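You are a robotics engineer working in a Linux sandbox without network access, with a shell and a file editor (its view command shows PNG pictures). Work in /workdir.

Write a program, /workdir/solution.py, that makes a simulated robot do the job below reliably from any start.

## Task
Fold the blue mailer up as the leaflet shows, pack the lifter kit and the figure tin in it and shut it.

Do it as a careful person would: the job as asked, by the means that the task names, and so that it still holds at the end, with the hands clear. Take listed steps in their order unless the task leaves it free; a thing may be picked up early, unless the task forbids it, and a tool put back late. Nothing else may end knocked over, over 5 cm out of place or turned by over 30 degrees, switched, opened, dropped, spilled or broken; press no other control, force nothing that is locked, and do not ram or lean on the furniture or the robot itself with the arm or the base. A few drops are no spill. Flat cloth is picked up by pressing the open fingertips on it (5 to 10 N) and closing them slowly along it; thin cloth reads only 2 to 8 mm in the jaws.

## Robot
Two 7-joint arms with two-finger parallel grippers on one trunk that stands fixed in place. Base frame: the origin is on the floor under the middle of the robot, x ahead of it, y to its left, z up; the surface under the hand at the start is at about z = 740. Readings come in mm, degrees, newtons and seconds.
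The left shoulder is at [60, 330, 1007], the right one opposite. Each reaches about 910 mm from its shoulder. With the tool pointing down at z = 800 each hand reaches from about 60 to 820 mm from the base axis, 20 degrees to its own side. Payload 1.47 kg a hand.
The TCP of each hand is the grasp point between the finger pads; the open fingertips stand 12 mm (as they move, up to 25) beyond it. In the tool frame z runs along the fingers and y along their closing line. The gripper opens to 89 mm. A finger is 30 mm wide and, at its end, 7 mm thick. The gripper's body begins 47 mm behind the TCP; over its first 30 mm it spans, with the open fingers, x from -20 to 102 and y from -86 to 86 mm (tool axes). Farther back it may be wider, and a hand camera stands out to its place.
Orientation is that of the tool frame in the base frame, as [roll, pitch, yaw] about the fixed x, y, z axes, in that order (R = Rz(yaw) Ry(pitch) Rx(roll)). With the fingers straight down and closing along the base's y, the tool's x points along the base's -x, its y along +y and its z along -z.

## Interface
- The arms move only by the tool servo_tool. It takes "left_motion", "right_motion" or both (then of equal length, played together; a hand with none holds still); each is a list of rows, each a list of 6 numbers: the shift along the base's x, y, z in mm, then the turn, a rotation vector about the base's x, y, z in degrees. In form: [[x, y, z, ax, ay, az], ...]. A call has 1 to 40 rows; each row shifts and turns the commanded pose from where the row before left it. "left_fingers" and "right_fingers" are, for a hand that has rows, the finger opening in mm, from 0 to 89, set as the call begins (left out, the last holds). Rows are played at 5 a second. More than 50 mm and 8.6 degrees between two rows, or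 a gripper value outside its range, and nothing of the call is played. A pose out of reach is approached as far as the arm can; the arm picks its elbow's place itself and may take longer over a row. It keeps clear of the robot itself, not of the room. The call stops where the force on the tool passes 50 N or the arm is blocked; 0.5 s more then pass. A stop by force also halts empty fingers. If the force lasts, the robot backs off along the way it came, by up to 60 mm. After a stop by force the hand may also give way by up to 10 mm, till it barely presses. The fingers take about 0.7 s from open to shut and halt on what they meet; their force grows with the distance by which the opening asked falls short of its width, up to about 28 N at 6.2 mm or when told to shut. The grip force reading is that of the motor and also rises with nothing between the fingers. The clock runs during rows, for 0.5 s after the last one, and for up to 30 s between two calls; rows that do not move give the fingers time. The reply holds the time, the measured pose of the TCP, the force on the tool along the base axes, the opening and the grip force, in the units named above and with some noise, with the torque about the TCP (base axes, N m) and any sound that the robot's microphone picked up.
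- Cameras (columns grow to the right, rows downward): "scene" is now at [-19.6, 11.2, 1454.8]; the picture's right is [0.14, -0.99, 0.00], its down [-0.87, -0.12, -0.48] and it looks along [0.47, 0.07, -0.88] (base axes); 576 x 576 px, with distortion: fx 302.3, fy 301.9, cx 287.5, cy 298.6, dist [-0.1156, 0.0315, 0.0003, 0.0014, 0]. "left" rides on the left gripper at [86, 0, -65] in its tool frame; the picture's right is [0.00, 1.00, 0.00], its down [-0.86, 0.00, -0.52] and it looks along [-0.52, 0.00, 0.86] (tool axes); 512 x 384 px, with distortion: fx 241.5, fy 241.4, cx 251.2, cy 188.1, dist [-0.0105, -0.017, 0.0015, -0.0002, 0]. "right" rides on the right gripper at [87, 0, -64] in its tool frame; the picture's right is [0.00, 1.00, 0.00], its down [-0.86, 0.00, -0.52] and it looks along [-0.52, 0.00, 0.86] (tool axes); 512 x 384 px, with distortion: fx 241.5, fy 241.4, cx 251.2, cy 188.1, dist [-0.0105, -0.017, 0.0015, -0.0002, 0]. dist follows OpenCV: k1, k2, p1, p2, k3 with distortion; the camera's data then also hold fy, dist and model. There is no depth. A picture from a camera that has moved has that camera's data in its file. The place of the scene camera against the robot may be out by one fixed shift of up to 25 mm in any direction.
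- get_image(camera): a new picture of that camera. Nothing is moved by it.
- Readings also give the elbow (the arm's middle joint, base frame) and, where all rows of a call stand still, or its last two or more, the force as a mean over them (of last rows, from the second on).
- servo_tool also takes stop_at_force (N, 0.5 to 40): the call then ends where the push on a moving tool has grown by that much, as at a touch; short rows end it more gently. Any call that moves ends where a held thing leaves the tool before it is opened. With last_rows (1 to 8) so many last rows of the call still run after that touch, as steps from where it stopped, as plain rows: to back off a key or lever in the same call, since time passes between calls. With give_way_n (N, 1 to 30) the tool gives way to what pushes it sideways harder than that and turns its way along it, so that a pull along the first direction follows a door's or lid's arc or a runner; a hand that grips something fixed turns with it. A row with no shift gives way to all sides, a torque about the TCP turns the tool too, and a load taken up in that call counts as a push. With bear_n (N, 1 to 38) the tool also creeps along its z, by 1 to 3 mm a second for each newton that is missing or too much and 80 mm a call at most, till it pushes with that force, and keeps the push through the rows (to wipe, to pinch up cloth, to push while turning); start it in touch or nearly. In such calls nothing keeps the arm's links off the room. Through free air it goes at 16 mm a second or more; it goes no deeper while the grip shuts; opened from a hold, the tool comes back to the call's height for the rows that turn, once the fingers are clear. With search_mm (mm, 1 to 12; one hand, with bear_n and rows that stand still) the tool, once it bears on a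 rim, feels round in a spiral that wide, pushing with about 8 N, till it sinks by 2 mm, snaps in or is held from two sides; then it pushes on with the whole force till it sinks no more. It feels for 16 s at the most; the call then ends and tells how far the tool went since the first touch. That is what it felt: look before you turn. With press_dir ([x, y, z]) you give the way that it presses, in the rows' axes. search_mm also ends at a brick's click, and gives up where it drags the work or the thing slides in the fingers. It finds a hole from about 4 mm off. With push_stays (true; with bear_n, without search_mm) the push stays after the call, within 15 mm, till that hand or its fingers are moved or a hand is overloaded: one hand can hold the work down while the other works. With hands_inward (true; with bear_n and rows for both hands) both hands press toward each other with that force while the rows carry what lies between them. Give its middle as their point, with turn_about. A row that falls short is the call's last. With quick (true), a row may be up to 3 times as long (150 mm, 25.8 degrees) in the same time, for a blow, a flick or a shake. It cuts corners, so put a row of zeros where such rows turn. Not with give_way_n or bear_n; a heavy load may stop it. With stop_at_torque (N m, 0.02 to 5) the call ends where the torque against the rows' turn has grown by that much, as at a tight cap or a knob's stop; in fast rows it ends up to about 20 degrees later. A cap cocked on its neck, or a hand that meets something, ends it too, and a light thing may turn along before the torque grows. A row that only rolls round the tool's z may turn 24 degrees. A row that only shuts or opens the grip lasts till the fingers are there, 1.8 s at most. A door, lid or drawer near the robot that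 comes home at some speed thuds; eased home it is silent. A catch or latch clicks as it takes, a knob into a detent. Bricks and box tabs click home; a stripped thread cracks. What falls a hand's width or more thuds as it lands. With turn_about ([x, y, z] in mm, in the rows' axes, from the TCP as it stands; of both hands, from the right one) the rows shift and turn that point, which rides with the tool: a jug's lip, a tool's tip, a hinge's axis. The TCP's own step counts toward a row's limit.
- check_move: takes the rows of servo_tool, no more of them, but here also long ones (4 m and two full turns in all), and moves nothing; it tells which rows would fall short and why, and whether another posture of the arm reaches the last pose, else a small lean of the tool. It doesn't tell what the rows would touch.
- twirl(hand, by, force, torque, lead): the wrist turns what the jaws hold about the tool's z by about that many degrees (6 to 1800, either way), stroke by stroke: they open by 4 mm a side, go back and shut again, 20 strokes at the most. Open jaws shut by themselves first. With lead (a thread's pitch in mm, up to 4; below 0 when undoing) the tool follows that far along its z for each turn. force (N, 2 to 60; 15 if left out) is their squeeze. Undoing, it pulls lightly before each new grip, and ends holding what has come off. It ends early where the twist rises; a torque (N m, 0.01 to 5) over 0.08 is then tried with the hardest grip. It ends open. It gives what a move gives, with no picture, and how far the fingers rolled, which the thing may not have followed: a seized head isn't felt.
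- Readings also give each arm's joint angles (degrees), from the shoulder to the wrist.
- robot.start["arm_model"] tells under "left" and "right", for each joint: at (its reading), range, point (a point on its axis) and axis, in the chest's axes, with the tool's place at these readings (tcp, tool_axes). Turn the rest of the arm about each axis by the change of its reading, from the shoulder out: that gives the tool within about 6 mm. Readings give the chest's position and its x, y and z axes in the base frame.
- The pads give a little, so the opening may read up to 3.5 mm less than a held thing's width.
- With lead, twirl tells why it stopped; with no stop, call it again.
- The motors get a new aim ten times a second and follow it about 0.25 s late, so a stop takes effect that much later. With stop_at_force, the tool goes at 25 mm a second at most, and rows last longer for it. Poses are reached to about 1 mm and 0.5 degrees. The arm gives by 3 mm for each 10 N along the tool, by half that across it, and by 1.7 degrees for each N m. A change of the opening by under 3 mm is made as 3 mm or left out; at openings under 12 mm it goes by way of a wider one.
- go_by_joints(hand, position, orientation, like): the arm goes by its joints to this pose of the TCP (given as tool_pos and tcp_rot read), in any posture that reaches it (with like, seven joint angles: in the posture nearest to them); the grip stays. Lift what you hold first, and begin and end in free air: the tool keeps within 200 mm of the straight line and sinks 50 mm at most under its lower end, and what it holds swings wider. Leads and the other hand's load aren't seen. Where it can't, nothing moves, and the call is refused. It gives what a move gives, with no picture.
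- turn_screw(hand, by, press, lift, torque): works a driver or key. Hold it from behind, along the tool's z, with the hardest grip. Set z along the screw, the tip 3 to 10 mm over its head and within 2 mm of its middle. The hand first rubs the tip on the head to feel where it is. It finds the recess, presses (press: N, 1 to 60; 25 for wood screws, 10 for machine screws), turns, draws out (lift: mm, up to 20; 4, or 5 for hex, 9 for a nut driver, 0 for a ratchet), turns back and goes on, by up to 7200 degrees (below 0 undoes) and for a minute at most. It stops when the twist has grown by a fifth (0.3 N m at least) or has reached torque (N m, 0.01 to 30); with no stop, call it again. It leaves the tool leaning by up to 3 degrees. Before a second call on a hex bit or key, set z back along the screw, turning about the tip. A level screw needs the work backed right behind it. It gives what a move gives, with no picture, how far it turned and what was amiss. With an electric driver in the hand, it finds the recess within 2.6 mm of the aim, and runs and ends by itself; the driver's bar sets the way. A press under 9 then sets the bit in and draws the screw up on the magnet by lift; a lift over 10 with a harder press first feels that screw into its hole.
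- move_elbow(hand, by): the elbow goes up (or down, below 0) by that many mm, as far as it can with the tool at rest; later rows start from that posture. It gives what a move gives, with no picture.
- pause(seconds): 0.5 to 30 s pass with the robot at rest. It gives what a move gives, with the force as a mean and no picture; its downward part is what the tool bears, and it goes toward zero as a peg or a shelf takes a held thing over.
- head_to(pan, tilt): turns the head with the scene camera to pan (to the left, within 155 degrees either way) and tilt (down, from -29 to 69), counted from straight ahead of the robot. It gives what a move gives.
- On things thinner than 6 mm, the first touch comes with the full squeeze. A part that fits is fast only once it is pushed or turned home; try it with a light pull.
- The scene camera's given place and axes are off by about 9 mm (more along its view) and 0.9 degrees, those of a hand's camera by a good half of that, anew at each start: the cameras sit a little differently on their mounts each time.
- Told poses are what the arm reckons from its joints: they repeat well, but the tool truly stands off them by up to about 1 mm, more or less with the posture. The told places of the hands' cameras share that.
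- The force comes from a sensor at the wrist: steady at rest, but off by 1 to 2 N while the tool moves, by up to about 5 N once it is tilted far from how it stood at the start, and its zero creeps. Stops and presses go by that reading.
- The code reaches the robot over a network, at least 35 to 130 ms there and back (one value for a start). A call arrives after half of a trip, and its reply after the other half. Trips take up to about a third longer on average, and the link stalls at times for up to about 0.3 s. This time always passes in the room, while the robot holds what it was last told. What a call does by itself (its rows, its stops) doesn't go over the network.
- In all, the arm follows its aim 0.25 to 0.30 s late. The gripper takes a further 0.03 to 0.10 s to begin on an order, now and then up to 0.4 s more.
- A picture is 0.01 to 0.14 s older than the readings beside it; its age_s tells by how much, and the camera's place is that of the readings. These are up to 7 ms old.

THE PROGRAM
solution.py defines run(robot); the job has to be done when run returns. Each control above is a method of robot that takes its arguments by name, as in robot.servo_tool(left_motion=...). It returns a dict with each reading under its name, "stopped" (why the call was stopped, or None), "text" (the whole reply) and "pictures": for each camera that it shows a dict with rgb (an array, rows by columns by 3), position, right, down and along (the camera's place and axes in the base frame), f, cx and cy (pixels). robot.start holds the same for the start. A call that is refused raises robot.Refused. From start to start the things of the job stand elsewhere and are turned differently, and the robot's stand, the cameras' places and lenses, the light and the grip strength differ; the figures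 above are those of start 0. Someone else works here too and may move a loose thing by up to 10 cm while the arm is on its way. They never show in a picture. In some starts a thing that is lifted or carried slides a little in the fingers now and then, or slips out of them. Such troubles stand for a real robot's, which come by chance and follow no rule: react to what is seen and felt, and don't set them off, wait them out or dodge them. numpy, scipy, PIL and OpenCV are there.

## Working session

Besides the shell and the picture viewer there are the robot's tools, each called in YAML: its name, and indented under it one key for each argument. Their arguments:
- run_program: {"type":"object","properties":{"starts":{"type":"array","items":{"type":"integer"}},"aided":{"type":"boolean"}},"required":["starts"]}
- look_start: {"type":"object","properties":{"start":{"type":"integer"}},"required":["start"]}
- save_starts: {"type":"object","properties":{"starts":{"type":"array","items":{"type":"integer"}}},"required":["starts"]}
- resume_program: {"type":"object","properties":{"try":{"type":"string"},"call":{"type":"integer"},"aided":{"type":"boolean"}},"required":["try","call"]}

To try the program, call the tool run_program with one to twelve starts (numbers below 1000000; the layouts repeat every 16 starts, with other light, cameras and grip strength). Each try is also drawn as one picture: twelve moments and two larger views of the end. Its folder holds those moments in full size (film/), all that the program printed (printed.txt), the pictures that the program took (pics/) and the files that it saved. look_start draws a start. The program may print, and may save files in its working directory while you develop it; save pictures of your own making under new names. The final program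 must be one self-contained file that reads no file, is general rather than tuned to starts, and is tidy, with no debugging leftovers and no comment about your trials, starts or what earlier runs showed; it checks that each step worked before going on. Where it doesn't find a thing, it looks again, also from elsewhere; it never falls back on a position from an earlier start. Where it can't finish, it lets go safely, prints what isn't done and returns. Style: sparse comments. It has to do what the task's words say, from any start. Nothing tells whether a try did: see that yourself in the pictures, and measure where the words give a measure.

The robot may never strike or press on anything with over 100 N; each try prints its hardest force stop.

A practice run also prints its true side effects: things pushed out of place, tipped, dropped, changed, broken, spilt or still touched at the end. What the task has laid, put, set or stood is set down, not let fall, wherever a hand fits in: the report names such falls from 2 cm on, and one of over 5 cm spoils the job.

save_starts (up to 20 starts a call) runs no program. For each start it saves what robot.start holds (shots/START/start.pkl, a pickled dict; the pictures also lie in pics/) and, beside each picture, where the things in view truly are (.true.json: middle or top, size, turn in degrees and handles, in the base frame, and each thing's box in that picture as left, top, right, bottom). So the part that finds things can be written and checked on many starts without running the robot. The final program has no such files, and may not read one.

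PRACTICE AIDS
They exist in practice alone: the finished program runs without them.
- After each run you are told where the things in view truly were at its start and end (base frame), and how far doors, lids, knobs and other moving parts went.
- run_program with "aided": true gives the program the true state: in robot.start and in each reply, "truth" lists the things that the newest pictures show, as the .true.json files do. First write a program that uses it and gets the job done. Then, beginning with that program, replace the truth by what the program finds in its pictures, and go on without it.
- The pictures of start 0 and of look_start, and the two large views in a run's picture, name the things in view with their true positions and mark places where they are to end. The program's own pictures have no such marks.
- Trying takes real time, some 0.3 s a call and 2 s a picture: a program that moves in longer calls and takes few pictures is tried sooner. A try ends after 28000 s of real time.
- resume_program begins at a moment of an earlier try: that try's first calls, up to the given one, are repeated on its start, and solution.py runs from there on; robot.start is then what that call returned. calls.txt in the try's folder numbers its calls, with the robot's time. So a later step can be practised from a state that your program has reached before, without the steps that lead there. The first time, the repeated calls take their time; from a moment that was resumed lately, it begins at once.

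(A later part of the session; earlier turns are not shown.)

```bash
cd /workdir; ls; wc -l src/*; cat build.sh; cat src/a_head.py src/b_model.py
```

```text
build.sh
dev
pics
runs
shots
solution.py
src
src_v1
src_v2
src_v3
src_v4
src_v5
src_v6
start0
  118 src/a_head.py
  237 src/b_eyes.py
  150 src/b_model.py
  138 src/c_arms.py
  599 src/d_steps.py
   79 src/z_dev.py
 1321 total
#!/bin/sh
# usage: build.sh [dev] [experiment file]
cd /workdir; cat src/a_head.py src/b_model.py src/b_eyes.py src/c_arms.py src/d_steps.py ${1:+src/z_dev.py} $2 > solution.py; python3 -c "import ast;ast.parse(open('solution.py').read())"
"""Folds the blue mailer, packs the lifter kit and the figure tin in it and shuts it.

Poses are (position, rotation) pairs in the mailer's frame: the origin lies on the table under
the middle of its floor, u runs toward the lid, v to the left, z up. A side is +1 (left) or -1.
"""
from collections import namedtuple

import cv2
import numpy as np
from scipy.optimize import least_squares
from scipy.spatial.transform import Rotation

U, V, Z = np.eye(3)
LEFT, RIGHT = 1, -1
HAND = {LEFT: "left", RIGHT: "right"}
TABLE = 740.0
SHOULDER, WRIST = np.array([60, 330, 1007.0]), 247
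LEAN = 20
POSTURE = [-60, 40, 90, 130, -10, 55]

# The mailer, mm: half the floor, then wall, lid and tuck flap from crease to crease.
DEPTH, WIDTH, WALL, LID, TUCK = 51.5, 88.2, 63.2, 99.6, 56.2
SKIN = 1.5
RIM = SKIN + WALL
GOODS = {"lifter kit": (100, 52, 19), "figure tin": (70, 44, 17)}

# The table from above, in cells of 4 mm.
CELL, CORNER = 4, np.array([60, -640, 0])
GRID = CORNER + CELL * np.moveaxis(np.mgrid[:230, :330, :1], 0, -1)[:, :, 0]

Match = namedtuple("Match", "points gain panel offset merit against")


class Failed(Exception):
    pass


def require(condition, trouble):
    if not condition:
        raise Failed(trouble)


def sin(deg):
    return np.sin(np.radians(deg))


def cos(deg):
    return np.cos(np.radians(deg))


def vec(*parts):
    return np.array(parts, float)


def dot(a, b):
    return (a * b).sum(-1)


def unit(vectors):
    return vectors / (np.linalg.norm(vectors, axis=-1, keepdims=True) + 1e-9)


def sample(image, pixels):
    if not pixels.size:
        return np.zeros(pixels.shape[:2] + image.shape[2:])
    return cv2.remap(image, np.float32(pixels), None, cv2.INTER_LINEAR)


def patches(mask, core):
    """The convex outlines of those patches of the mask that hold enough of the core."""
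    _, labels = cv2.connectedComponents(cv2.dilate(np.uint8(mask), np.ones((3, 3))))
    for label in np.flatnonzero(np.bincount(labels[core], minlength=1) > 40):
        yield cv2.convexHull(np.float32(np.argwhere((labels == label) & mask)[:, ::-1]))[:, 0]


def depth_map(mask):
    """How far each cell lies inside the mask, in mm; below 0 outside."""
    return CELL * (cv2.distanceTransform(mask, cv2.DIST_L2, 5) - cv2.distanceTransform(1 - mask, cv2.DIST_L2, 5))


def read_map(depths, points):
    cells = np.clip(np.round((points - CORNER[:2]) / CELL).astype(int), 0, np.subtract(depths.shape, 1))
    return depths[cells[..., 0], cells[..., 1]]


def turn(axis, deg):
    return Rotation.from_rotvec(np.radians(deg) * np.asarray(axis, float)).as_matrix()


def sweep(start, end, step):
    return np.linspace(start, end, max(1, int(np.ceil(abs(end - start) / step))) + 1)[1:]


def swing(pose, pivot, axis, deg):
    rotation = turn(axis, deg)
    return pivot + rotation @ (pose[0] - pivot), rotation @ pose[1]


def shifted(pose, *by):
    return pose[0] + vec(*by), pose[1]


def backed(pose, by):
    return pose[0] - by * pose[1][:, 2], pose[1]


def pointing(camera, side=0, back=0):
    """Fingers down, the camera toward `camera`, the wrist leant toward +v (side) and +u (back)."""
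    x = camera / np.linalg.norm(camera)
    return turn(U, -side) @ turn(V, back) @ np.c_[x, np.cross(x, Z), -Z]


def tip(point, rotation, opening=0, finger=0, across=0, beyond=0):
    """The pose that puts the end of one finger (+1, -1), or the middle of both, at a point."""
    length = np.sqrt(55 ** 2 - (opening / 2 - 9) ** 2) - 29.9
    return vec(*point) - rotation @ vec(across, finger * opening / 2, length - beyond), rotation


def cut_out():
    """Per hinge: the panel it hangs on, the way outward and the flat outline, beginning at the crease."""
    def mirrored(*half):
        return [(half[0][0], -half[0][1]), *half, *[(u, -v) for u, v in half[:0:-1]]]

    def strip(side, *half):
        return [(u, side * v) for v, u in mirrored(*half)]

    fold, end = DEPTH + WALL, DEPTH + WALL + LID
    notch = [(-fold + 11 * cos(a), 11 * sin(a)) for a in (90, 55, 20)]
    corner = [(end + TUCK - 18 + 18 * sin(a), 54 + 18 * cos(a)) for a in (0, 30, 60, 90)]
    panels = {"floor": (None, -U, mirrored((DEPTH, WIDTH), (-DEPTH, WIDTH))),
              "front": ("floor", -U, mirrored((-DEPTH, 85), (-fold, 85), *notch)),
              "back": (None, U, mirrored((DEPTH, 85), (fold, 85))),
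              "lid": ("back", U, mirrored((fold, 77), (end, 77))),
              "tuck": ("lid", U, mirrored((end, 72), *corner))}
    ear = (111, 85), (54, 85), (54, 132.5), (96, 132.5), (111, 108)
    wing = (207, 77), (116, 77), (116, 82), (121, 102), (136, 121), (158, 132), (187, 132)
    for side in HAND:
        out = side * V
        panels["ear", side, -1] = "front", out, [(-u, side * v) for u, v in ear]
        panels["ear", side, 1] = "back", out, [(u, side * v) for u, v in ear]
        panels["wing", side] = "lid", out, [(u, side * v) for u, v in wing]
        panels["outer", side] = "floor", out, strip(side, (WIDTH, 53), (151.6, 53))
        panels["top", side] = ("outer", side), out, strip(side, (151.6, 53), (158.2, 53))
        panels["inner", side] = ("top", side), out, strip(side, (158.2, 49), (219.5, 46))
    return panels


class Card:
    """The mailer as hinged panels, with points along their edges."""

    def __init__(self):
        panels = cut_out()
        self.names = list(panels)
        self.parents = [self.names.index(parent) if parent else -1 for parent, _, _ in panels.values()]
        self.axes = np.array([np.cross(out, Z) for _, out, _ in panels.values()])
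        self.outlines = [np.c_[outline, np.full(len(outline), SKIN)] for _, _, outline in panels.values()]
        self.pivots = np.array([outline[0] for outline in self.outlines])
        self.carries = np.eye(len(panels) + 1)
        self.chart = np.full((1200, 1200), -1, np.int8)
        edges = []
        for k, outline in enumerate(self.outlines):
            self.carries[k] += self.carries[self.parents[k]] * (self.parents[k] >= 0)
            cv2.fillPoly(self.chart, [np.int32(np.round(outline[:, 1::-1] * 2 + 600))], k)
            way = np.sign(cv2.contourArea(np.float32(outline[:, :2]), True))
            for a, b in zip(outline, np.roll(outline, -1, 0)):
                length = np.linalg.norm(b - a)
                count = max(1, round(length / 6))
                edges += [(k, *(a + (b - a) * (i + 0.5) / count), *(way * (b - a) / length)) for i in range(count)]
        edges = np.array(edges)
        self.panel, self.points, self.tangents = edges[:, 0].astype(int), edges[:, 1:4], edges[:, 4:]
        self.cut = self.panel_at(self.points + 0.8 * np.cross(self.tangents, Z)) < 0

    def panel_at(self, points):
        cell = np.clip(points[..., :2] * 2 + 600.5, 0, 1199).astype(int)
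        return self.chart[cell[..., 0], cell[..., 1]]

    def fold(self, state):
        """The rotation and shift of each panel, for a state of x, y, yaw and the hinge angles."""
        turns = Rotation.from_rotvec(self.axes * state[3:, None], degrees=True).as_matrix()
        rotations, shifts = np.empty((len(turns) + 1, 3, 3)), np.empty((len(turns) + 1, 3))
        rotations[-1], shifts[-1] = turn(Z, state[2]), (*state[:2], TABLE)
        for k, (parent, pivot) in enumerate(zip(self.parents, self.pivots)):
            rotations[k] = rotations[parent] @ turns[k]
            shifts[k] = shifts[parent] + (rotations[parent] - rotations[k]) @ pivot
        return rotations[:-1], shifts[:-1]

    def nearest(self, folded, eye, points):
        """Where the rays from the eye first meet card, with the points at 1."""
        rotations, shifts = folded
        start, rays = (eye - shifts)[:, None] @ rotations, (points - eye) @ rotations
        share = (SKIN - start[..., 2]) / (rays[..., 2] + 1e-9)
        hit = self.panel_at(start + share[..., None] * rays) == np.arange(len(shifts))[:, None]
        return np.where(hit & (share > 0), share, np.inf).min(0)

    def edges(self, folded, eye, margin):
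        """The points where blue ends as seen from the eye: place, tangent, way out, panel and whether on the outline."""
        rotations, shifts = (part[self.panel] for part in folded)
        points = np.einsum("nij,nj->ni", rotations, self.points) + shifts
        tangents, normals = np.einsum("nij,nj->ni", rotations, self.tangents), rotations[:, :, 2]
        sight = unit(eye - points)
        facing = np.sign(dot(normals, sight))[:, None]
        out = unit(np.cross(tangents, sight)) * facing
        points += SKIN * np.where(self.cut[:, None], normals * facing, out)
        tan = self.cut & (dot(np.cross(tangents, normals), sight) > 0.13 * margin)
        outline = np.isinf(self.nearest(folded, eye, points + margin * self.cut[:, None] * out))
        keep = np.flatnonzero((tan | outline) & (np.abs(dot(tangents, sight)) < 0.95))
        keep = keep[self.nearest(folded, eye, points[keep]) > 0.997]
        keep = keep[np.isfinite(self.nearest(folded, eye, points[keep] - margin * out[keep]))]
        return points[keep], tangents[keep], out[keep], self.panel[keep], outline[keep]


class View:
    """A picture. `mount` corrects its camera: a shift and a turn in its own axes, and how far edges bleed."""

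    def __init__(self, camera, picture, mount, tint):
        self.camera, self.picture, self.mount = camera, picture, mount
        self.rgb = cv2.GaussianBlur(np.float32(picture["rgb"]), (0, 0), 0.7)
        red, green, blue = np.moveaxis(self.rgb, 2, 0)
        self.tint = (red + green + 4) / (2 * blue + 4)
        self.layers = np.dstack([(red + green) / 2 - tint * blue, self.tint < tint + 0.18, red > 1.35 * blue + 10])
        self.layers = np.float32(self.layers)

    def pose(self):
        axes = np.array([self.picture[name] for name in ("right", "down", "along")]).T
        return self.picture["position"] + axes @ self.mount[:3], axes @ turn(self.mount[3:6], 1)

    def project(self, points):
        eye, axes = self.pose()
        x, y, z = np.moveaxis((points - eye) @ axes, -1, 0)
        x, y = np.clip([x, y] / np.maximum(z, 1), -1.6, 1.6)
        k1, k2, p1, p2, k3 = self.picture["dist"]
        square = x * x + y * y
        gain = 1 + square * (k1 + square * (k2 + square * k3)) + 2 * (p1 * y + p2 * x)
        return np.stack([self.picture["f"] * (x * gain + p2 * square) + self.picture["cx"],
                         self.picture["fy"] * (y * gain + p1 * square) + self.picture["cy"]], -1)

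    def rays(self, pixels):
        picture = self.picture
        lens = np.array([[picture["f"], 0, picture["cx"]], [0, picture["fy"], picture["cy"]], [0, 0, 1]])
        flat = cv2.undistortPoints(pixels[:, None], lens, vec(*picture["dist"]))[:, 0]
        return np.c_[flat, np.ones(len(flat))] @ self.pose()[1].T

    def from_above(self, image):
        return sample(image, self.project(GRID + TABLE * Z))

    def match(self, card, folded, reach):
        """Seeks each edge of the model within `reach` pixels; a point is against the model if its colours are wrong."""
        eye = self.pose()[0]
        margin = 2.2 * np.linalg.norm(eye - folded[1][0]) / self.picture["f"]
        points, tangents, out, panel, outline = card.edges(folded, eye, margin)
        pixels = self.project(points)
        across = unit(self.project(points + tangents) - pixels) @ [[0, 1], [-1, 0]]
        gain = dot(self.project(points + out) - pixels, across)
        across *= np.sign(gain)[:, None]
        steps = np.arange(-reach - 2.5, reach + 2.6, 0.5)
        line = pixels[:, None] + steps[:, None] * across[:, None]
        pale, blue, wood = np.moveaxis(sample(self.layers, line), -1, 0)
        rise = pale[:, 6:-2] - pale[:, 2:-6]
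        middle, before, after = rise[:, 1:-1], rise[:, :-2], rise[:, 2:]
        peak = (middle >= before) & (middle > after) & (middle > 7) & (blue[:, :-10] > 0.5)
        offsets = steps[5:-5] + 0.25 * (after - before) / np.maximum(2 * middle - before - after, 1e-6) - self.mount[6]
        merit = peak * np.minimum(middle / 25, 1) / (1 + (2 * offsets / reach) ** 2)
        best = np.arange(len(points)), merit.argmax(1)
        centre = len(steps) // 2
        against = (wood[:, centre - 5] > 0.5) | outline & (blue[:, centre + 5] > 0.5)
        return Match(points, out * np.abs(gain)[:, None], panel, offsets[best] * peak[best], merit[best], against)
```

```bash
cd /workdir; cat src/d_steps.py
```

```text
def park_pose(side):
    """In the base frame, clear of the scene camera's view."""
    return vec(400, 390 * side, TABLE + 320), pointing(-side * V - U / 2, 15 * side)


def rest_pose(side, middle):
    """In the base frame, with the mailer in the hand camera's view."""
    return vec(np.clip(middle[0] - 20, 345, 430), middle[1] + 200 * side, TABLE + 260), pointing(-side * V, 55 * side)


def survey_poses(side, middle):
    """In the base frame, three views of the flat mailer from different sides."""
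    for camera, sideways, back in (-U - side * V / 3, 10, 0), (U - side * V / 2, 10, -15), (-side * V, 31, 0):
        rotation = pointing(camera, side * sideways, back)
        position = middle + vec(20, 0, 0) - rotation @ (vec(86, 0, -65) + 300 * vec(-0.52, 0, 0.86))
        stretch = (position - WRIST * rotation[:, 2] - SHOULDER * (1, side, 1)) * (1, 1, 0)
        yield position - stretch * max(0, 1 - 540 / np.linalg.norm(stretch)), rotation


def slanted(side, lean=45):
    """Fingers down and inward. The tool is rolled, or the wrist's limit would force the elbow far out."""
    return pointing(turn(Z, 1.15 * lean * side) @ -U, lean * side)


def ready_pose(side):
    return vec(-24, 220 * side, 190), pointing(-U, 49 * side)


def front_grip(angle, sink=0):
    """Holds the front wall, folded to an angle."""
    pivot = vec(-DEPTH, 0, SKIN - sink)
    return swing((pivot + vec(0, -30 - LEAN / 3, 59.4), pointing(V, -LEAN)), pivot, V, angle - 90)


def floor_grip(floor):
    """Holds the front wall while the floor is raised about the back crease."""
    pose = front_grip(np.interp(floor, [45, 80, 96], [90, 80, 72]))
    return shifted(pose, 2 * DEPTH * (1 - cos(floor)), 0, 2 * DEPTH * sin(floor))


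def wall_grip(side, lean, front=90, v=40):
    """Holds the upright front wall from one side, out of the other hand's way."""
    pose = vec(-DEPTH, v * side, 60), pointing(-side * V, lean * side)
    return swing(pose, vec(-DEPTH, 0, SKIN), V, front - 90)


def tuck_grip(side, back=90, lid=0, tuck=0):
    pose = vec(DEPTH, 35 * side, 216), pointing(-side * V, 30 * side)
    pose = swing(pose, vec(DEPTH, 0, RIM + LID), V, -tuck)
    pose = swing(pose, vec(DEPTH, 0, RIM), V, -lid)
    return swing(pose, vec(DEPTH, 0, SKIN), V, 90 - back)


def flap_push(side, root, toward, angle, radius, gap=0):
    """A shut finger against a flap that swings on an upright crease, from sideways to `toward` u."""
    along = vec(toward * sin(angle), side * cos(angle), 0)
    normal = vec(-toward * cos(angle), side * sin(angle), 0)
    rotation = ready_pose(side)[1]
    offset = SKIN + np.abs(normal @ rotation) @ (15, 4.6, 0) + gap
    return tip(root + radius * along + offset * normal, rotation)


def lid_point(lid, back_from_tuck, gap=0):
    """A point on the lid's outer face."""
    along, normal = vec(-sin(lid), 0, cos(lid)), vec(cos(lid), 0, sin(lid))
    return vec(DEPTH, -15, RIM) + (LID - back_from_tuck) * along + (SKIN + gap) * normal


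def lid_push(lid, back_from_tuck, opening, tilt=0, gap=0):
    """The rear finger of the open jaws on the lid."""
    rotation = turn(V, -tilt) @ pointing(V)
    return tip(lid_point(lid, back_from_tuck, gap), rotation, opening, np.sign(rotation[0, 1]))


def lid_wedge(lid, tuck):
    """One fingertip on the lid and one on the tuck flap: the pose and the opening."""
    along, normal = vec(-sin(lid + tuck), 0, cos(lid + tuck)), vec(cos(lid + tuck), 0, sin(lid + tuck))
    span = lid_point(lid, 38) - (lid_point(lid, 0, -SKIN) + 30 * along + SKIN * normal)
    opening = np.linalg.norm(span)
    return lid_push(lid, 38, opening, np.degrees(np.arctan2(span[2], span[0]))), opening


class Job:
    def __init__(self, robot):
        self.robot, self.arms, self.eyes = robot, Arms(robot), Eyes(robot)
        self.angles = self.eyes.angles
        self.attempt, self.holder, self.laden = 0, None, False

    def look(self, *hinges):
        if not self.eyes.track(hinges):
            raise Failed("the mailer is not to be seen")
        self.arms.origin, self.arms.axes = self.eyes.frame()

    def confirm(self, *hinges):
        before = self.eyes.place
        self.look(*hinges)
        require(np.abs(self.eyes.place - before).max() < 12, "the mailer has moved")

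    def park(self, *sides):
        for side in sides:
            self.arms.swing_to(side, self.arms.local(park_pose(side)), 35)

    def rest(self, ways):
        """Takes hands by the given ways to where their cameras see the mailer."""
        arms = self.arms
        arms.play({side: way or [arms.pose(side)] for side, way in ways.items()}, slack=np.inf)
        for side in ways:
            arms.swing_to(side, arms.local(rest_pose(side, arms.origin)), 35 if side == LEFT else 60)
        arms.travel({side: [arms.pose(side)] for side in ways}, dict.fromkeys(ways, 89))

    def pin(self, side, point, rotation, force):
        arms = self.arms
        arms.fly(side, [tip(point + 30 * Z, rotation), tip(point + 11 * Z, rotation)], 0)
        require(arms.touch(side, 16), "the card is not under the finger")
        arms.bear(side, force)
        self.confirm("back")

    def pinch(self, side, where, opening, *hinges):
        arms = self.arms
        arms.fly(side, [shifted(backed(where(), 70), 0, 0, 20), backed(where(), 55)], opening)
        self.confirm(*hinges)
        arms.move(side, [backed(where(), 45), where()])
        arms.grip(side, 0)
        require(arms.holds_card(side), "the card is not in the jaws")

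    def let_go(self, side, opening):
        self.arms.grip(side, opening)
        self.holder = None if side == self.holder else self.holder
        away = backed(self.arms.pose(side), 70)
        self.rest({side: [away, (vec(min(away[0][0], 50), 170 * side, 270), away[1])]})

    def retreat(self):
        """Sets down what the hand carries, lets go of everything and draws both hands back."""
        arms = self.arms
        arms.settle(*HAND)
        if self.laden and arms.opening(RIGHT) > 30:
            arms.touch(RIGHT, 100, 3)
        self.laden = False
        for side in RIGHT, LEFT:
            if np.linalg.norm(arms.aim[side][0] - rest_pose(side, arms.origin)[0]) > 20:
                arms.draw_in_elbow(side)
                self.let_go(side, min(arms.opening(side) + 20, 89))

    def take_stock(self):
        loose = [name for name in self.angles if name not in self.eyes.fixed]
        if not self.eyes.track(loose):
            self.park(LEFT, RIGHT)
            self.look(*loose)
        self.gather()

    def gather(self):
        self.arms.origin, self.arms.axes = self.eyes.frame()
        self.rest({LEFT: [], RIGHT: []})
        self.look()

    def survey(self):
        arms = self.arms
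        arms.travel({side: [arms.local(park_pose(side))] for side in HAND}, dict.fromkeys(HAND, 89))
        self.park(LEFT, RIGHT)
        for _ in range(3):
            self.eyes.find_blank()
            for side in HAND:
                for pose in survey_poses(side, self.eyes.frame()[0]):
                    arms.fly(side, [arms.local(pose)])
                    self.eyes.collect(HAND[side])
                self.park(side)
            self.eyes.collect("scene")
            if self.eyes.calibrate():
                self.eyes.map_table()
                return self.gather()
        raise Failed("the cameras do not agree on the mailer")

    def slide_to(self, side, goal):
        """Slides the mailer over the table by its front wall, first away from the goods."""
        arms, held, start = self.arms, self.arms.pose(side), self.eyes.place
        aside = start + np.r_[arms.axes[:2, 1] * 20, 0]
        path = []
        for place in [aside] + [aside + (goal - aside) * k for k in sweep(0, 1, 0.1)]:
            axes = turn(Z, place[2])
            path.append(arms.local((vec(*place[:2], arms.origin[2]) + axes @ held[0], axes @ held[1])))
        arms.move(side, path, step=15)
        self.eyes.place = goal
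        self.confirm("back")

    def front_edge(self):
        """How far and how steeply the front edge stands from the back crease."""
        floor, wall = self.angles["floor"], self.angles["floor"] + self.angles["front"]
        out, up = 2 * DEPTH * cos(floor) + WALL * cos(wall), 2 * DEPTH * sin(floor) + WALL * sin(wall)
        return np.hypot(out, up), np.degrees(np.arctan2(up, out))

    def pry_front_edge(self):
        """Lifts the front edge by friction on the side of a fingertip, so that it stays a little off the table."""
        arms, rotation, reach = self.arms, turn(V, 3) @ pointing(V), self.front_edge()[0]
        above = tip((DEPTH - reach + 15, -30, 9), rotation)
        arms.fly(RIGHT, [shifted(above, 0, 0, 30), above], 0)
        require(arms.touch(RIGHT, 12), "the front wall is not under the finger")
        start = shifted(above, -26, 0, arms.position(RIGHT)[2] - above[0][2] + 1)
        arms.fly(RIGHT, [shifted(start, 26, 0, 10), shifted(start, 0, 0, 10), start])
        if not arms.touch(RIGHT, 6.5, 1.5):
            arms.nudge(RIGHT, 0, 0, start[0][2] - 4.6 - arms.position(RIGHT)[2])
        slack = arms.force(RIGHT)[0]
        arms.nudge(RIGHT, 8, 0, 0, step=2)
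        for _ in range(6):
            if slack - arms.force(RIGHT)[0] > 4:
                break
            arms.nudge(RIGHT, 2, 0, 0, step=1)
        foot = arms.pose(RIGHT)
        arms.move(RIGHT, [shifted(foot, reach * (1 - cos(a)) + 1.2 * np.sqrt(a), 0, reach * sin(a))
                          for a in np.r_[0.3, 0.7, 1.2, 2:36]], step=8)
        arms.fly(RIGHT, [shifted(arms.pose(RIGHT), -12, 0, 0), shifted(arms.pose(RIGHT), -30, 0, 0)])

    def lift_front_edge(self):
        """Raises the floor about the back crease with one finger under the front edge, then grips the front wall."""
        arms, (reach, start) = self.arms, self.front_edge()
        start = max(start, 7)

        def under(angle):
            lean = np.interp(angle, [7, 50], [14, LEAN])
            rotation = turn(V, np.interp(angle, [50, 80], [-20, -10])) @ pointing(V, -lean)
            point = DEPTH - (reach - 3) * cos(angle), -32, SKIN + reach * sin(angle)
            return tip(point, rotation, 60, -1, beyond=np.interp(angle, [7, 40, 80], [14, 11, 24]))

        arms.move(RIGHT, [shifted(under(start), -15, 0, 50), shifted(under(start), -15, 0, 0), under(start)], 60)
        arms.move(RIGHT, [under(a) for a in sweep(start, 80, 3)])
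        arms.move(RIGHT, [floor_grip(80)] * 4, 0, step=8)
        require(arms.holds_card(RIGHT), "the front wall is not in the jaws")

    def raise_front_wall(self):
        """Takes the flat front wall by its faces and lowers the floor again, which leaves the wall upright."""
        arms, leaning = self.arms, pointing(U, 40, 15)
        arms.swing_to(LEFT, (vec(85, 30, 120), leaning), 30)
        arms.swing_to(RIGHT, (vec(-100, -50, 130), pointing(V, -10)), 40)
        self.confirm()
        self.angles.update(floor=self.angles["floor"] + self.angles["back"], back=0)
        self.pin(LEFT, vec(92, -20, 0), leaning, 20)
        for _ in range(3):
            if self.front_edge()[1] < 4:
                self.pry_front_edge()
                self.confirm("floor", "front")
        require(self.front_edge()[1] >= 4, "the front edge does not come up")
        self.lift_front_edge()
        arms.move(RIGHT, [floor_grip(a) for a in sweep(80, 96, 4)])
        arms.wait(4)
        arms.move(RIGHT, [floor_grip(a) for a in sweep(96, 50, 4)])
        self.rest({LEFT: [shifted(arms.pose(LEFT), 0, 20, 40), (vec(85, 170, 190), pointing(U, 40))]})
        arms.move(RIGHT, [floor_grip(a) for a in sweep(50, 0, 5)])
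        self.angles.update(floor=0, front=90, back=44)

    def fold_front_wall(self):
        arms = self.arms
        if self.angles["front"] < 45:
            self.raise_front_wall()
        else:
            self.pinch(RIGHT, lambda: front_grip(self.angles["front"]), 40, "front")
            arms.move(RIGHT, [front_grip(a) for a in sweep(self.angles["front"], 90, 4)])
            self.angles["front"] = 90
        self.look("back")
        self.slide_to(RIGHT, self.eyes.clear_place(flat=True))
        over = 147 + 2 * self.attempt
        arms.move(RIGHT, [front_grip(a, np.interp(a, [138, 147], [0, 4]))
                          for a in np.r_[sweep(90, 138, 4), sweep(138, over, 2)]])
        arms.wait(4 + 3 * self.attempt)
        arms.move(RIGHT, [front_grip(a) for a in sweep(over, 87, 6)])
        self.let_go(RIGHT, 40)
        self.angles["front"] = 86
        self.look("floor", "front", "back")
        require(self.angles["front"] > 74, "the front wall does not stay up")

    def fold_back_wall(self):
        arms, leaning = self.arms, pointing(-U, -40)

        def behind(angle, radius=200):
            point = (DEPTH + radius * cos(angle) + SKIN * sin(angle), -20,
                     SKIN + radius * sin(angle) - SKIN * cos(angle))
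            return tip(point, pointing(-U, 20, np.interp(radius, [60, 200], [15, 0])), across=15)

        def beyond(height=None):
            now = self.angles["back"] + 0.7 * self.angles["lid"]
            end = DEPTH + (WALL + LID + TUCK) * cos(now) + 12
            return tip((end, -20, height or 205 * sin(max(now - 15, 10))), pointing(-U, 20), across=15)

        self.angles.update(floor=0, back=self.angles["back"] + self.angles["floor"])
        inward = [behind(a, r) for a, r in zip(np.linspace(132, 140, 8), np.linspace(200, 55, 8))]
        arms.travel({RIGHT: [(vec(-10, -170, 110), leaning)],
                     LEFT: [(vec(120, 150, 260), pointing(-U - V, 30)), beyond(230)]}, {LEFT: 0, RIGHT: 0})
        self.pin(RIGHT, vec(0, -138, 0), leaning, 18)
        start = max(self.angles["back"] + 0.7 * self.angles["lid"] - 15, 10)
        arms.move(LEFT, [beyond()] + [behind(a, np.interp(a, [15, 40], [205, 200])) for a in sweep(start, 132, 4)]
                  + inward + [behind(a, 55) for a in sweep(140, 149 + 2 * self.attempt, 3)])
        arms.wait(4 + 3 * self.attempt)
        arms.move(LEFT, inward[::-1] + [behind(a) for a in sweep(132, 75, 8)])
        self.rest({LEFT: [(vec(140, 60, 290), pointing(-U, 20)), (vec(100, 220, 290), pointing(-U - V, 30))],
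                   RIGHT: [shifted(arms.pose(RIGHT), 0, -10, 40), ready_pose(RIGHT)]})
        self.angles["back"] = 80
        self.look("front", "back")
        require(self.angles["back"] > 70, "the back wall does not stay up")
        self.angles["floor"] = 0
        self.eyes.fixed.add("floor")

    def fold_flap(self, side, root, toward, radii, over):
        def pushing(angle, gap=0):
            radius = np.interp(angle, [0, 50, 90, 137], radii)
            return flap_push(side, root, toward, angle, radius, gap)

        arms, start = self.arms, pushing(0, 14)
        arms.swing_to(side, ready_pose(side), *((20, 120) if side == LEFT else (55, -120)))
        arms.fly(side, [shifted(start, 0, 70 * side, 50), shifted(start, 0, 40 * side, 0)], 0)
        arms.move(side, [start])
        arms.move(side, [pushing(a) for a in np.r_[0, sweep(0, over + 4 * self.attempt, 6)]], step=8)
        arms.wait(3 + 2 * self.attempt)
        arms.fly(side, [pushing(a) for a in sweep(over, 84, 12)]
                 + [shifted(pushing(84), 0, 60 * side, 35), ready_pose(side)])

    def fold_ears(self, side):
        ears, lean = (("ear", side, 1), ("ear", side, -1)), 45 if side == LEFT else 60
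        if side == LEFT:
            self.park(RIGHT)
            for name in GOODS:
                self.eyes.find_good(name, ["scene"])
            self.rest({RIGHT: []})
        self.pinch(-side, lambda: wall_grip(-side, lean, self.angles["front"]), 55, "front")
        self.arms.move(-side, [wall_grip(-side, lean)], step=4)
        self.angles["front"] = 90
        self.look("back")
        if side == LEFT:
            self.slide_to(RIGHT, self.eyes.clear_place(flat=False))
        for ear, radii, over in zip(ears, ([40, 38, 32, 43], [36, 30, 32, 43]), (163, 154)):
            if self.angles[ear] < 76:
                self.fold_flap(side, vec(ear[2] * DEPTH, side * 85, 15), -ear[2], radii, over)
                self.angles[ear] = 85
        self.rest({side: []})
        self.let_go(-side, 50)
        self.look("front", "back", *ears)
        require(min(self.angles[ear] for ear in ears) >= 76, f"the {HAND[side]} ears do not stay in")

    def hold_tuck(self, side):
        def now(share=1):
            back, lid, tuck = (self.angles[name] for name in ("back", "lid", "tuck"))
            return tuck_grip(side, 90 + share * (back - 90), share * lid, share * tuck)

        if self.holder == side:
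            return
        if self.holder:
            self.let_go(self.holder, 70)
            self.look("lid")
        self.pinch(side, now, 70)
        self.holder = side
        self.arms.move(side, [now(share) for share in sweep(1, 0, 0.2)])
        self.angles.update(back=90, lid=0, tuck=0)
        self.look()

    def roll_side(self, side):
        """Raises a side wall and rolls its inner wall over the ears; the other hand holds the tuck flap."""
        arms, leaning, upright = self.arms, slanted(side), pointing(-U)
        strips = [(name, side) for name in ("outer", "top", "inner")]

        def at(v, z, rotation, opening=0, finger=0):
            return tip((-24, side * v, z), rotation, opening, finger)

        def raising(angle, opening=0):
            radius = np.interp(angle, [5, 45], [125, 113])
            return at(WIDTH + radius * cos(angle) + 5 * sin(angle),
                      SKIN + radius * sin(angle) - 5 * cos(angle) * min(1, angle / 45), leaning, opening, -side)

        def rolling(angle):
            radius, gap = np.interp(angle, [90, 180], [50, 42]), np.interp(angle, [90, 180], [SKIN, 3])
            rotation = slanted(side, np.interp(angle, [90, 170], [45, 0]))
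            return at(WIDTH + radius * cos(angle) + gap * sin(angle),
                      RIM + radius * sin(angle) - gap * cos(angle), rotation, 50, -side)

        self.hold_tuck(-side)
        held, steep = arms.pose(-side), slanted(side, 30)
        pivot, roll = (WIDTH, 7.5) if ("outer", -side) in self.eyes.fixed else (220, 5.2)
        arms.swing_to(side, (ready_pose(side)[0], leaning), 25 if side == LEFT else 50)
        arms.fly(side, [at(236, 60, steep)], 0)
        arms.play({side: [at(236, 13, steep)], -side: [swing(held, vec(0, -side * pivot, 0), U, side * roll)]}, step=15)
        arms.move(side, [at(226, 13, slanted(side, 42)), at(212, 13, leaning)], step=15)
        arms.move(-side, [shifted(held, 0, 0, -2)], step=5)
        arms.move(side, [raising(a) for a in sweep(6, 75, 4)])
        arms.move(side, [raising(75, w) for w in (17, 34, 50)] + [raising(a, 50) for a in sweep(75, 84, 3)], 50)
        arms.move(side, [rolling(a) for a in sweep(80, 180, 4)])
        arms.clicked = False
        arms.move(side, [at(v, z, upright, 50) for v, z in ((71, 40), (75, 30), (85, 20), (85, 10))], step=4)
        for attempt in range(3):
            if attempt:
                arms.move(side, [at(85, 80, upright, 50)] * 3 + [at(85, 10, upright, 50)], 50, step=10)
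            for v, width in ((83, 28), (83, 16), (85, 0)):
                arms.move(side, [at(v, 10, upright, 50)] * 4, width)
            require(7.5 < arms.opening(side) < 12, f"the {HAND[side]} wall is not between the jaws")
            arms.grip(side, 40)
            arms.fly(side, [at(85, 80, upright, 40)])
            arms.grip(side, 0)
            arms.move(side, [shifted(at(85, 71, upright), 8 * attempt, 0, 0)])
            arms.nudge(side, 0, 0, -11 - attempt, step=1.5)
            arms.fly(side, [at(85, 85, upright)])
            if arms.clicked:
                break
        self.rest({side: [at(85, 110, upright), (vec(-24, 230 * side, 200), upright)]})
        arms.move(-side, [held])
        locked = strips + [("ear", side, 1), ("ear", side, -1)]
        self.angles.update(dict.fromkeys(locked + ["front", "back"], 90))
        self.look(strips[0])
        require(arms.clicked and self.angles[strips[0]] > 80, f"the {HAND[side]} wall does not click home")
        locked += ["front", "back"] * (("outer", -side) in self.eyes.fixed)
        self.angles.update(dict.fromkeys(locked, 90))
        self.eyes.fixed.update(locked)

    def fold_wing(self, side):
        wing = "wing", side
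        self.hold_tuck(-side)
        self.fold_flap(side, vec(DEPTH, side * 77, 122), -1, [42, 36, 36, 43], 159)
        self.rest({side: []})
        self.angles[wing] = 89
        self.look(wing)
        require(self.angles[wing] > 81, f"the {HAND[side]} wing does not stay in")

    def lay_lid_back(self):
        """Bends the tuck flap in and the lid back, so that a hand fits into the box."""
        def bend(*stages):
            arms.move(RIGHT, [tuck_grip(RIGHT, 90, *angles) for start, end in zip(stages, stages[1:])
                              for angles in np.linspace(start, end, 2 + int(np.abs(np.subtract(start, end)).max() / 4))])

        arms = self.arms
        self.pinch(LEFT, lambda: wall_grip(LEFT, 15, v=25), 30)
        if self.holder != RIGHT:
            self.pinch(RIGHT, lambda: tuck_grip(RIGHT, 90, self.angles["lid"], self.angles["tuck"]), 50, "lid", "tuck")
        bend((self.angles["lid"], self.angles["tuck"]), (-85, 85), (-103, 135))
        arms.wait(4 + 3 * self.attempt)
        bend((-103, 135), (-47, 72))
        self.let_go(RIGHT, 50)
        self.let_go(LEFT, 25)
        self.angles.update(lid=-49, tuck=73)
        self.look("lid", "tuck")
        require(self.angles["lid"] < -36 and self.angles["tuck"] > 58, "the lid does not stay back")

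    def where_is(self, name):
        """The middle of the thing's underside and the way to hold it."""
        foot, heading = self.eyes.goods[name]
        return self.arms.local((foot, pointing(vec(cos(heading), sin(heading), 0))))

    def seek(self, name):
        self.park(RIGHT)
        for pan, tilt in (12, 60), (-25, 55), (-50, 55):
            self.robot.head_to(pan=pan, tilt=tilt)
            if self.eyes.find_good(name, ["scene", "right", "left"]):
                break
        else:
            self.eyes.goods[name] = None
        self.robot.head_to(pan=12, tilt=60)
        require(self.eyes.goods[name], f"the {name} is not to be seen")

    def sight(self, name, hover):
        """Measures the thing from above, or else from somewhat aside."""
        foot, rotation = self.where_is(name)
        for aside in (0, 0, 0), (45, 0, -40), (-45, 0, -40), (0, 50, -40):
            self.arms.fly(RIGHT, [tip(foot + hover * Z + rotation @ aside, rotation)], GOODS[name][1] + 16)
            if self.eyes.find_good(name, ["right"]):
                return np.linalg.norm((self.where_is(name)[0] - foot)[:2])
        raise Failed(f"the {name} is not where it was")

    def pick(self, name):
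        """Feels for what the thing lies on and grips its upper half; returns how high above its foot."""
        arms, (_, width, height) = self.arms, GOODS[name]
        if self.attempt or not self.eyes.goods[name]:
            self.seek(name)
        self.sight(name, 170)
        require(any(self.sight(name, 65) < 5 for _ in range(3)), f"the {name} does not lie still")
        foot, rotation = self.where_is(name)
        above = tip(foot + (height + 6) * Z, rotation, width + 16)
        arms.move(RIGHT, [shifted(above, 0, 0, 25), above])
        require(arms.touch(RIGHT, height + 22, 3), f"there is nothing under the {name}")
        level = foot[2] + height + 6 + arms.position(RIGHT)[2] - above[0][2]
        require(level < foot[2] + height - 7, f"the fingers do not fit round the {name}")
        lift = max(height - 10 - 2 * self.attempt, 2)
        arms.move(RIGHT, [tip((*foot[:2], level + lift), rotation, width)])
        require(abs(arms.grip(RIGHT, width - 5) - width) < 3.5, f"the {name} is not in the jaws")
        return lift

    def put_in(self, name, floor, lift):
        arms, width, square = self.arms, GOODS[name][1], pointing(V)
        (u, v, _), rotation = arms.pose(RIGHT)
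        way = [((u, v, 36), rotation), ((-30, min(v, -185), 36), square), ((-30, -175, 36), square),
               ((-30, -160, 80), square), ((-30, -10, 80), square), ((0, 0, 76), square), ((0, 0, floor + 18), square)]
        self.laden = True
        arms.move(RIGHT, [tip(point + lift * Z, turned, width) for point, turned in way], step=30)
        require(abs(arms.opening(RIGHT) - width) < 3.5, f"the {name} has slipped out")
        arms.move(RIGHT, [tip((0, 0, max(18, floor + lift - 2)), square, width)], step=2, stop_at_force=3)
        arms.grip(RIGHT, width + 5)
        self.laden = False
        arms.move(RIGHT, [tip((0, 0, 80), square, width)], step=20)
        self.rest({RIGHT: [tip((-30, -10, 110), square), (vec(-30, -10, 200), square)]})

    def lies_in_box(self, name, floor):
        if not self.eyes.find_good(name, ["right", "left", "scene"], floor):
            return False
        foot, rotation = self.where_is(name)
        span = np.abs(rotation[:2, :2]) @ GOODS[name][:2] / 2
        return (np.abs(foot[:2] - (5, 0)) + span < (48, 76)).all() and foot[2] < floor + 12

    def pack(self, name, floor):
        if self.attempt and self.lies_in_box(name, floor):
            return
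        self.put_in(name, floor, self.pick(name))
        self.look()
        require(self.lies_in_box(name, floor), f"the {name} is not in the box")

    def hold_corner(self):
        """Presses on the left wall, with its outer edge nested between the fingertips."""
        arms, rotation = self.arms, pointing(U, 60)

        def at(v, z):
            return tip((0, v, z), rotation, 10, np.sign(rotation[2, 1]))

        arms.fly(LEFT, [at(200, 180), at(150, 110), at(100, RIM + 4)], 10)
        arms.move(LEFT, [at(82.7, RIM + 4)], step=4)
        require(arms.touch(LEFT, 7), "the left wall is not under the finger")
        arms.bear(LEFT, 15)
        arms.wait(1)
        self.confirm("lid", "tuck")

    def bring_lid_over(self):
        def behind(lid, gap=0):
            point = lid_point(lid, 15) if lid > 0 else lid_point(lid, 0, -SKIN) + vec(2 + gap, 0, -15)
            return tip(point, pointing(-U, -25), across=15)

        arms, lid = self.arms, min(self.angles["lid"], 0)
        start = behind(lid, 14)
        arms.fly(RIGHT, [(vec(40, -150, 260), pointing(V - U)), (vec(*start[0][:2], 250), start[1]), start], 0)
        arms.move(RIGHT, [behind(a) for a in sweep(lid - 3, 76, 4)])
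        arms.wait(3 + 2 * self.attempt)
        self.rest({RIGHT: [behind(a) for a in sweep(76, 15, 8)] + [shifted(behind(15), 0, 0, 70)]})
        self.angles["lid"] = 31
        self.look("lid", "tuck")
        require(self.angles["lid"] > 18, "the lid does not come over")

    def tuck_in(self):
        """Bends the tuck flap under between two fingertips and presses the lid down; returns its height."""
        arms, lid = self.arms, min(self.angles["lid"], 40)
        start = lid_push(lid, 22, 80, gap=9)
        arms.fly(RIGHT, [shifted(start, 0, -60, 80), shifted(start, 0, 0, 50), start], 80)
        arms.move(RIGHT, [lid_push(lid + (48 - lid) * k, 22 + 16 * k, 80, -14 * k) for k in sweep(0, 1, 0.15)])
        for tuck in (68, 85, 102, 118):
            pose, opening = lid_wedge(48, tuck)
            arms.move(RIGHT, [pose] * 2, opening)
        arms.move(RIGHT, [lid_wedge(a, 118)[0] for a in sweep(48, 68, 2)])
        pose, opening = lid_wedge(69, 100)
        arms.move(RIGHT, [pose] * 2, opening)
        arms.move(RIGHT, [lid_push(71, 38, 60)] * 2, 60)
        down = arms.move(RIGHT, [lid_push(a, 38, 60, -5) for a in sweep(71, 90, 2)], stop_at_force=10)
        arms.nudge(RIGHT, 0, 0, 28)
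        if down or arms.position(RIGHT)[2] < 125:
            arms.fly(RIGHT, [tip((-38, 0, RIM + 22), pointing(V))] * 3 + [tip((-38, 0, RIM + 12), pointing(V))], 0)
            arms.touch(RIGHT, 16, 6)
            arms.wait(2)
        return arms.position(RIGHT)[2] - 24.5

    def shut(self):
        arms = self.arms
        self.hold_corner()
        if self.angles["lid"] <= 18:
            self.bring_lid_over()
        height = self.tuck_in()
        self.rest({RIGHT: [shifted(arms.pose(RIGHT), 0, 0, 60), (vec(-30, -150, 220), pointing(V))]})
        self.rest({LEFT: [shifted(arms.pose(LEFT), 0, 15, 20), shifted(arms.pose(LEFT), 0, 90, 100)]})
        self.angles.update(lid=91, tuck=89)
        self.look("lid")
        require(height < RIM + 3 and self.angles["lid"] > 80, "the lid is not shut")

    def insist(self, step, *arguments):
        """Runs a step; after trouble it lets go, measures the mailer anew and tries again."""
        for self.attempt in range(4):
            try:
                if self.attempt:
                    self.retreat()
                    self.take_stock()
                return step(*arguments)
            except (Failed, self.robot.Refused) as trouble:
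                print("Trouble:", trouble)
        self.retreat()
        raise Failed("it has not worked in four attempts")

    def work(self):
        steps = [("front wall", self.fold_front_wall), ("back wall", self.fold_back_wall),
                 ("left ears", self.fold_ears, LEFT), ("right ears", self.fold_ears, RIGHT),
                 ("left wall", self.roll_side, LEFT), ("right wall", self.roll_side, RIGHT),
                 ("right wing", self.fold_wing, RIGHT), ("left wing", self.fold_wing, LEFT),
                 ("tuck flap", self.lay_lid_back), ("packing the kit", self.pack, "lifter kit", 3),
                 ("packing the tin", self.pack, "figure tin", 22), ("shutting the lid", self.shut)]
        try:
            self.survey()
            while steps:
                self.insist(*steps[0][1:])
                steps.pop(0)
        except (Failed, self.robot.Refused) as trouble:
            print(f"Not done ({trouble}):", ", ".join(step[0] for step in steps))


def run(robot):
    Job(robot).work()
```

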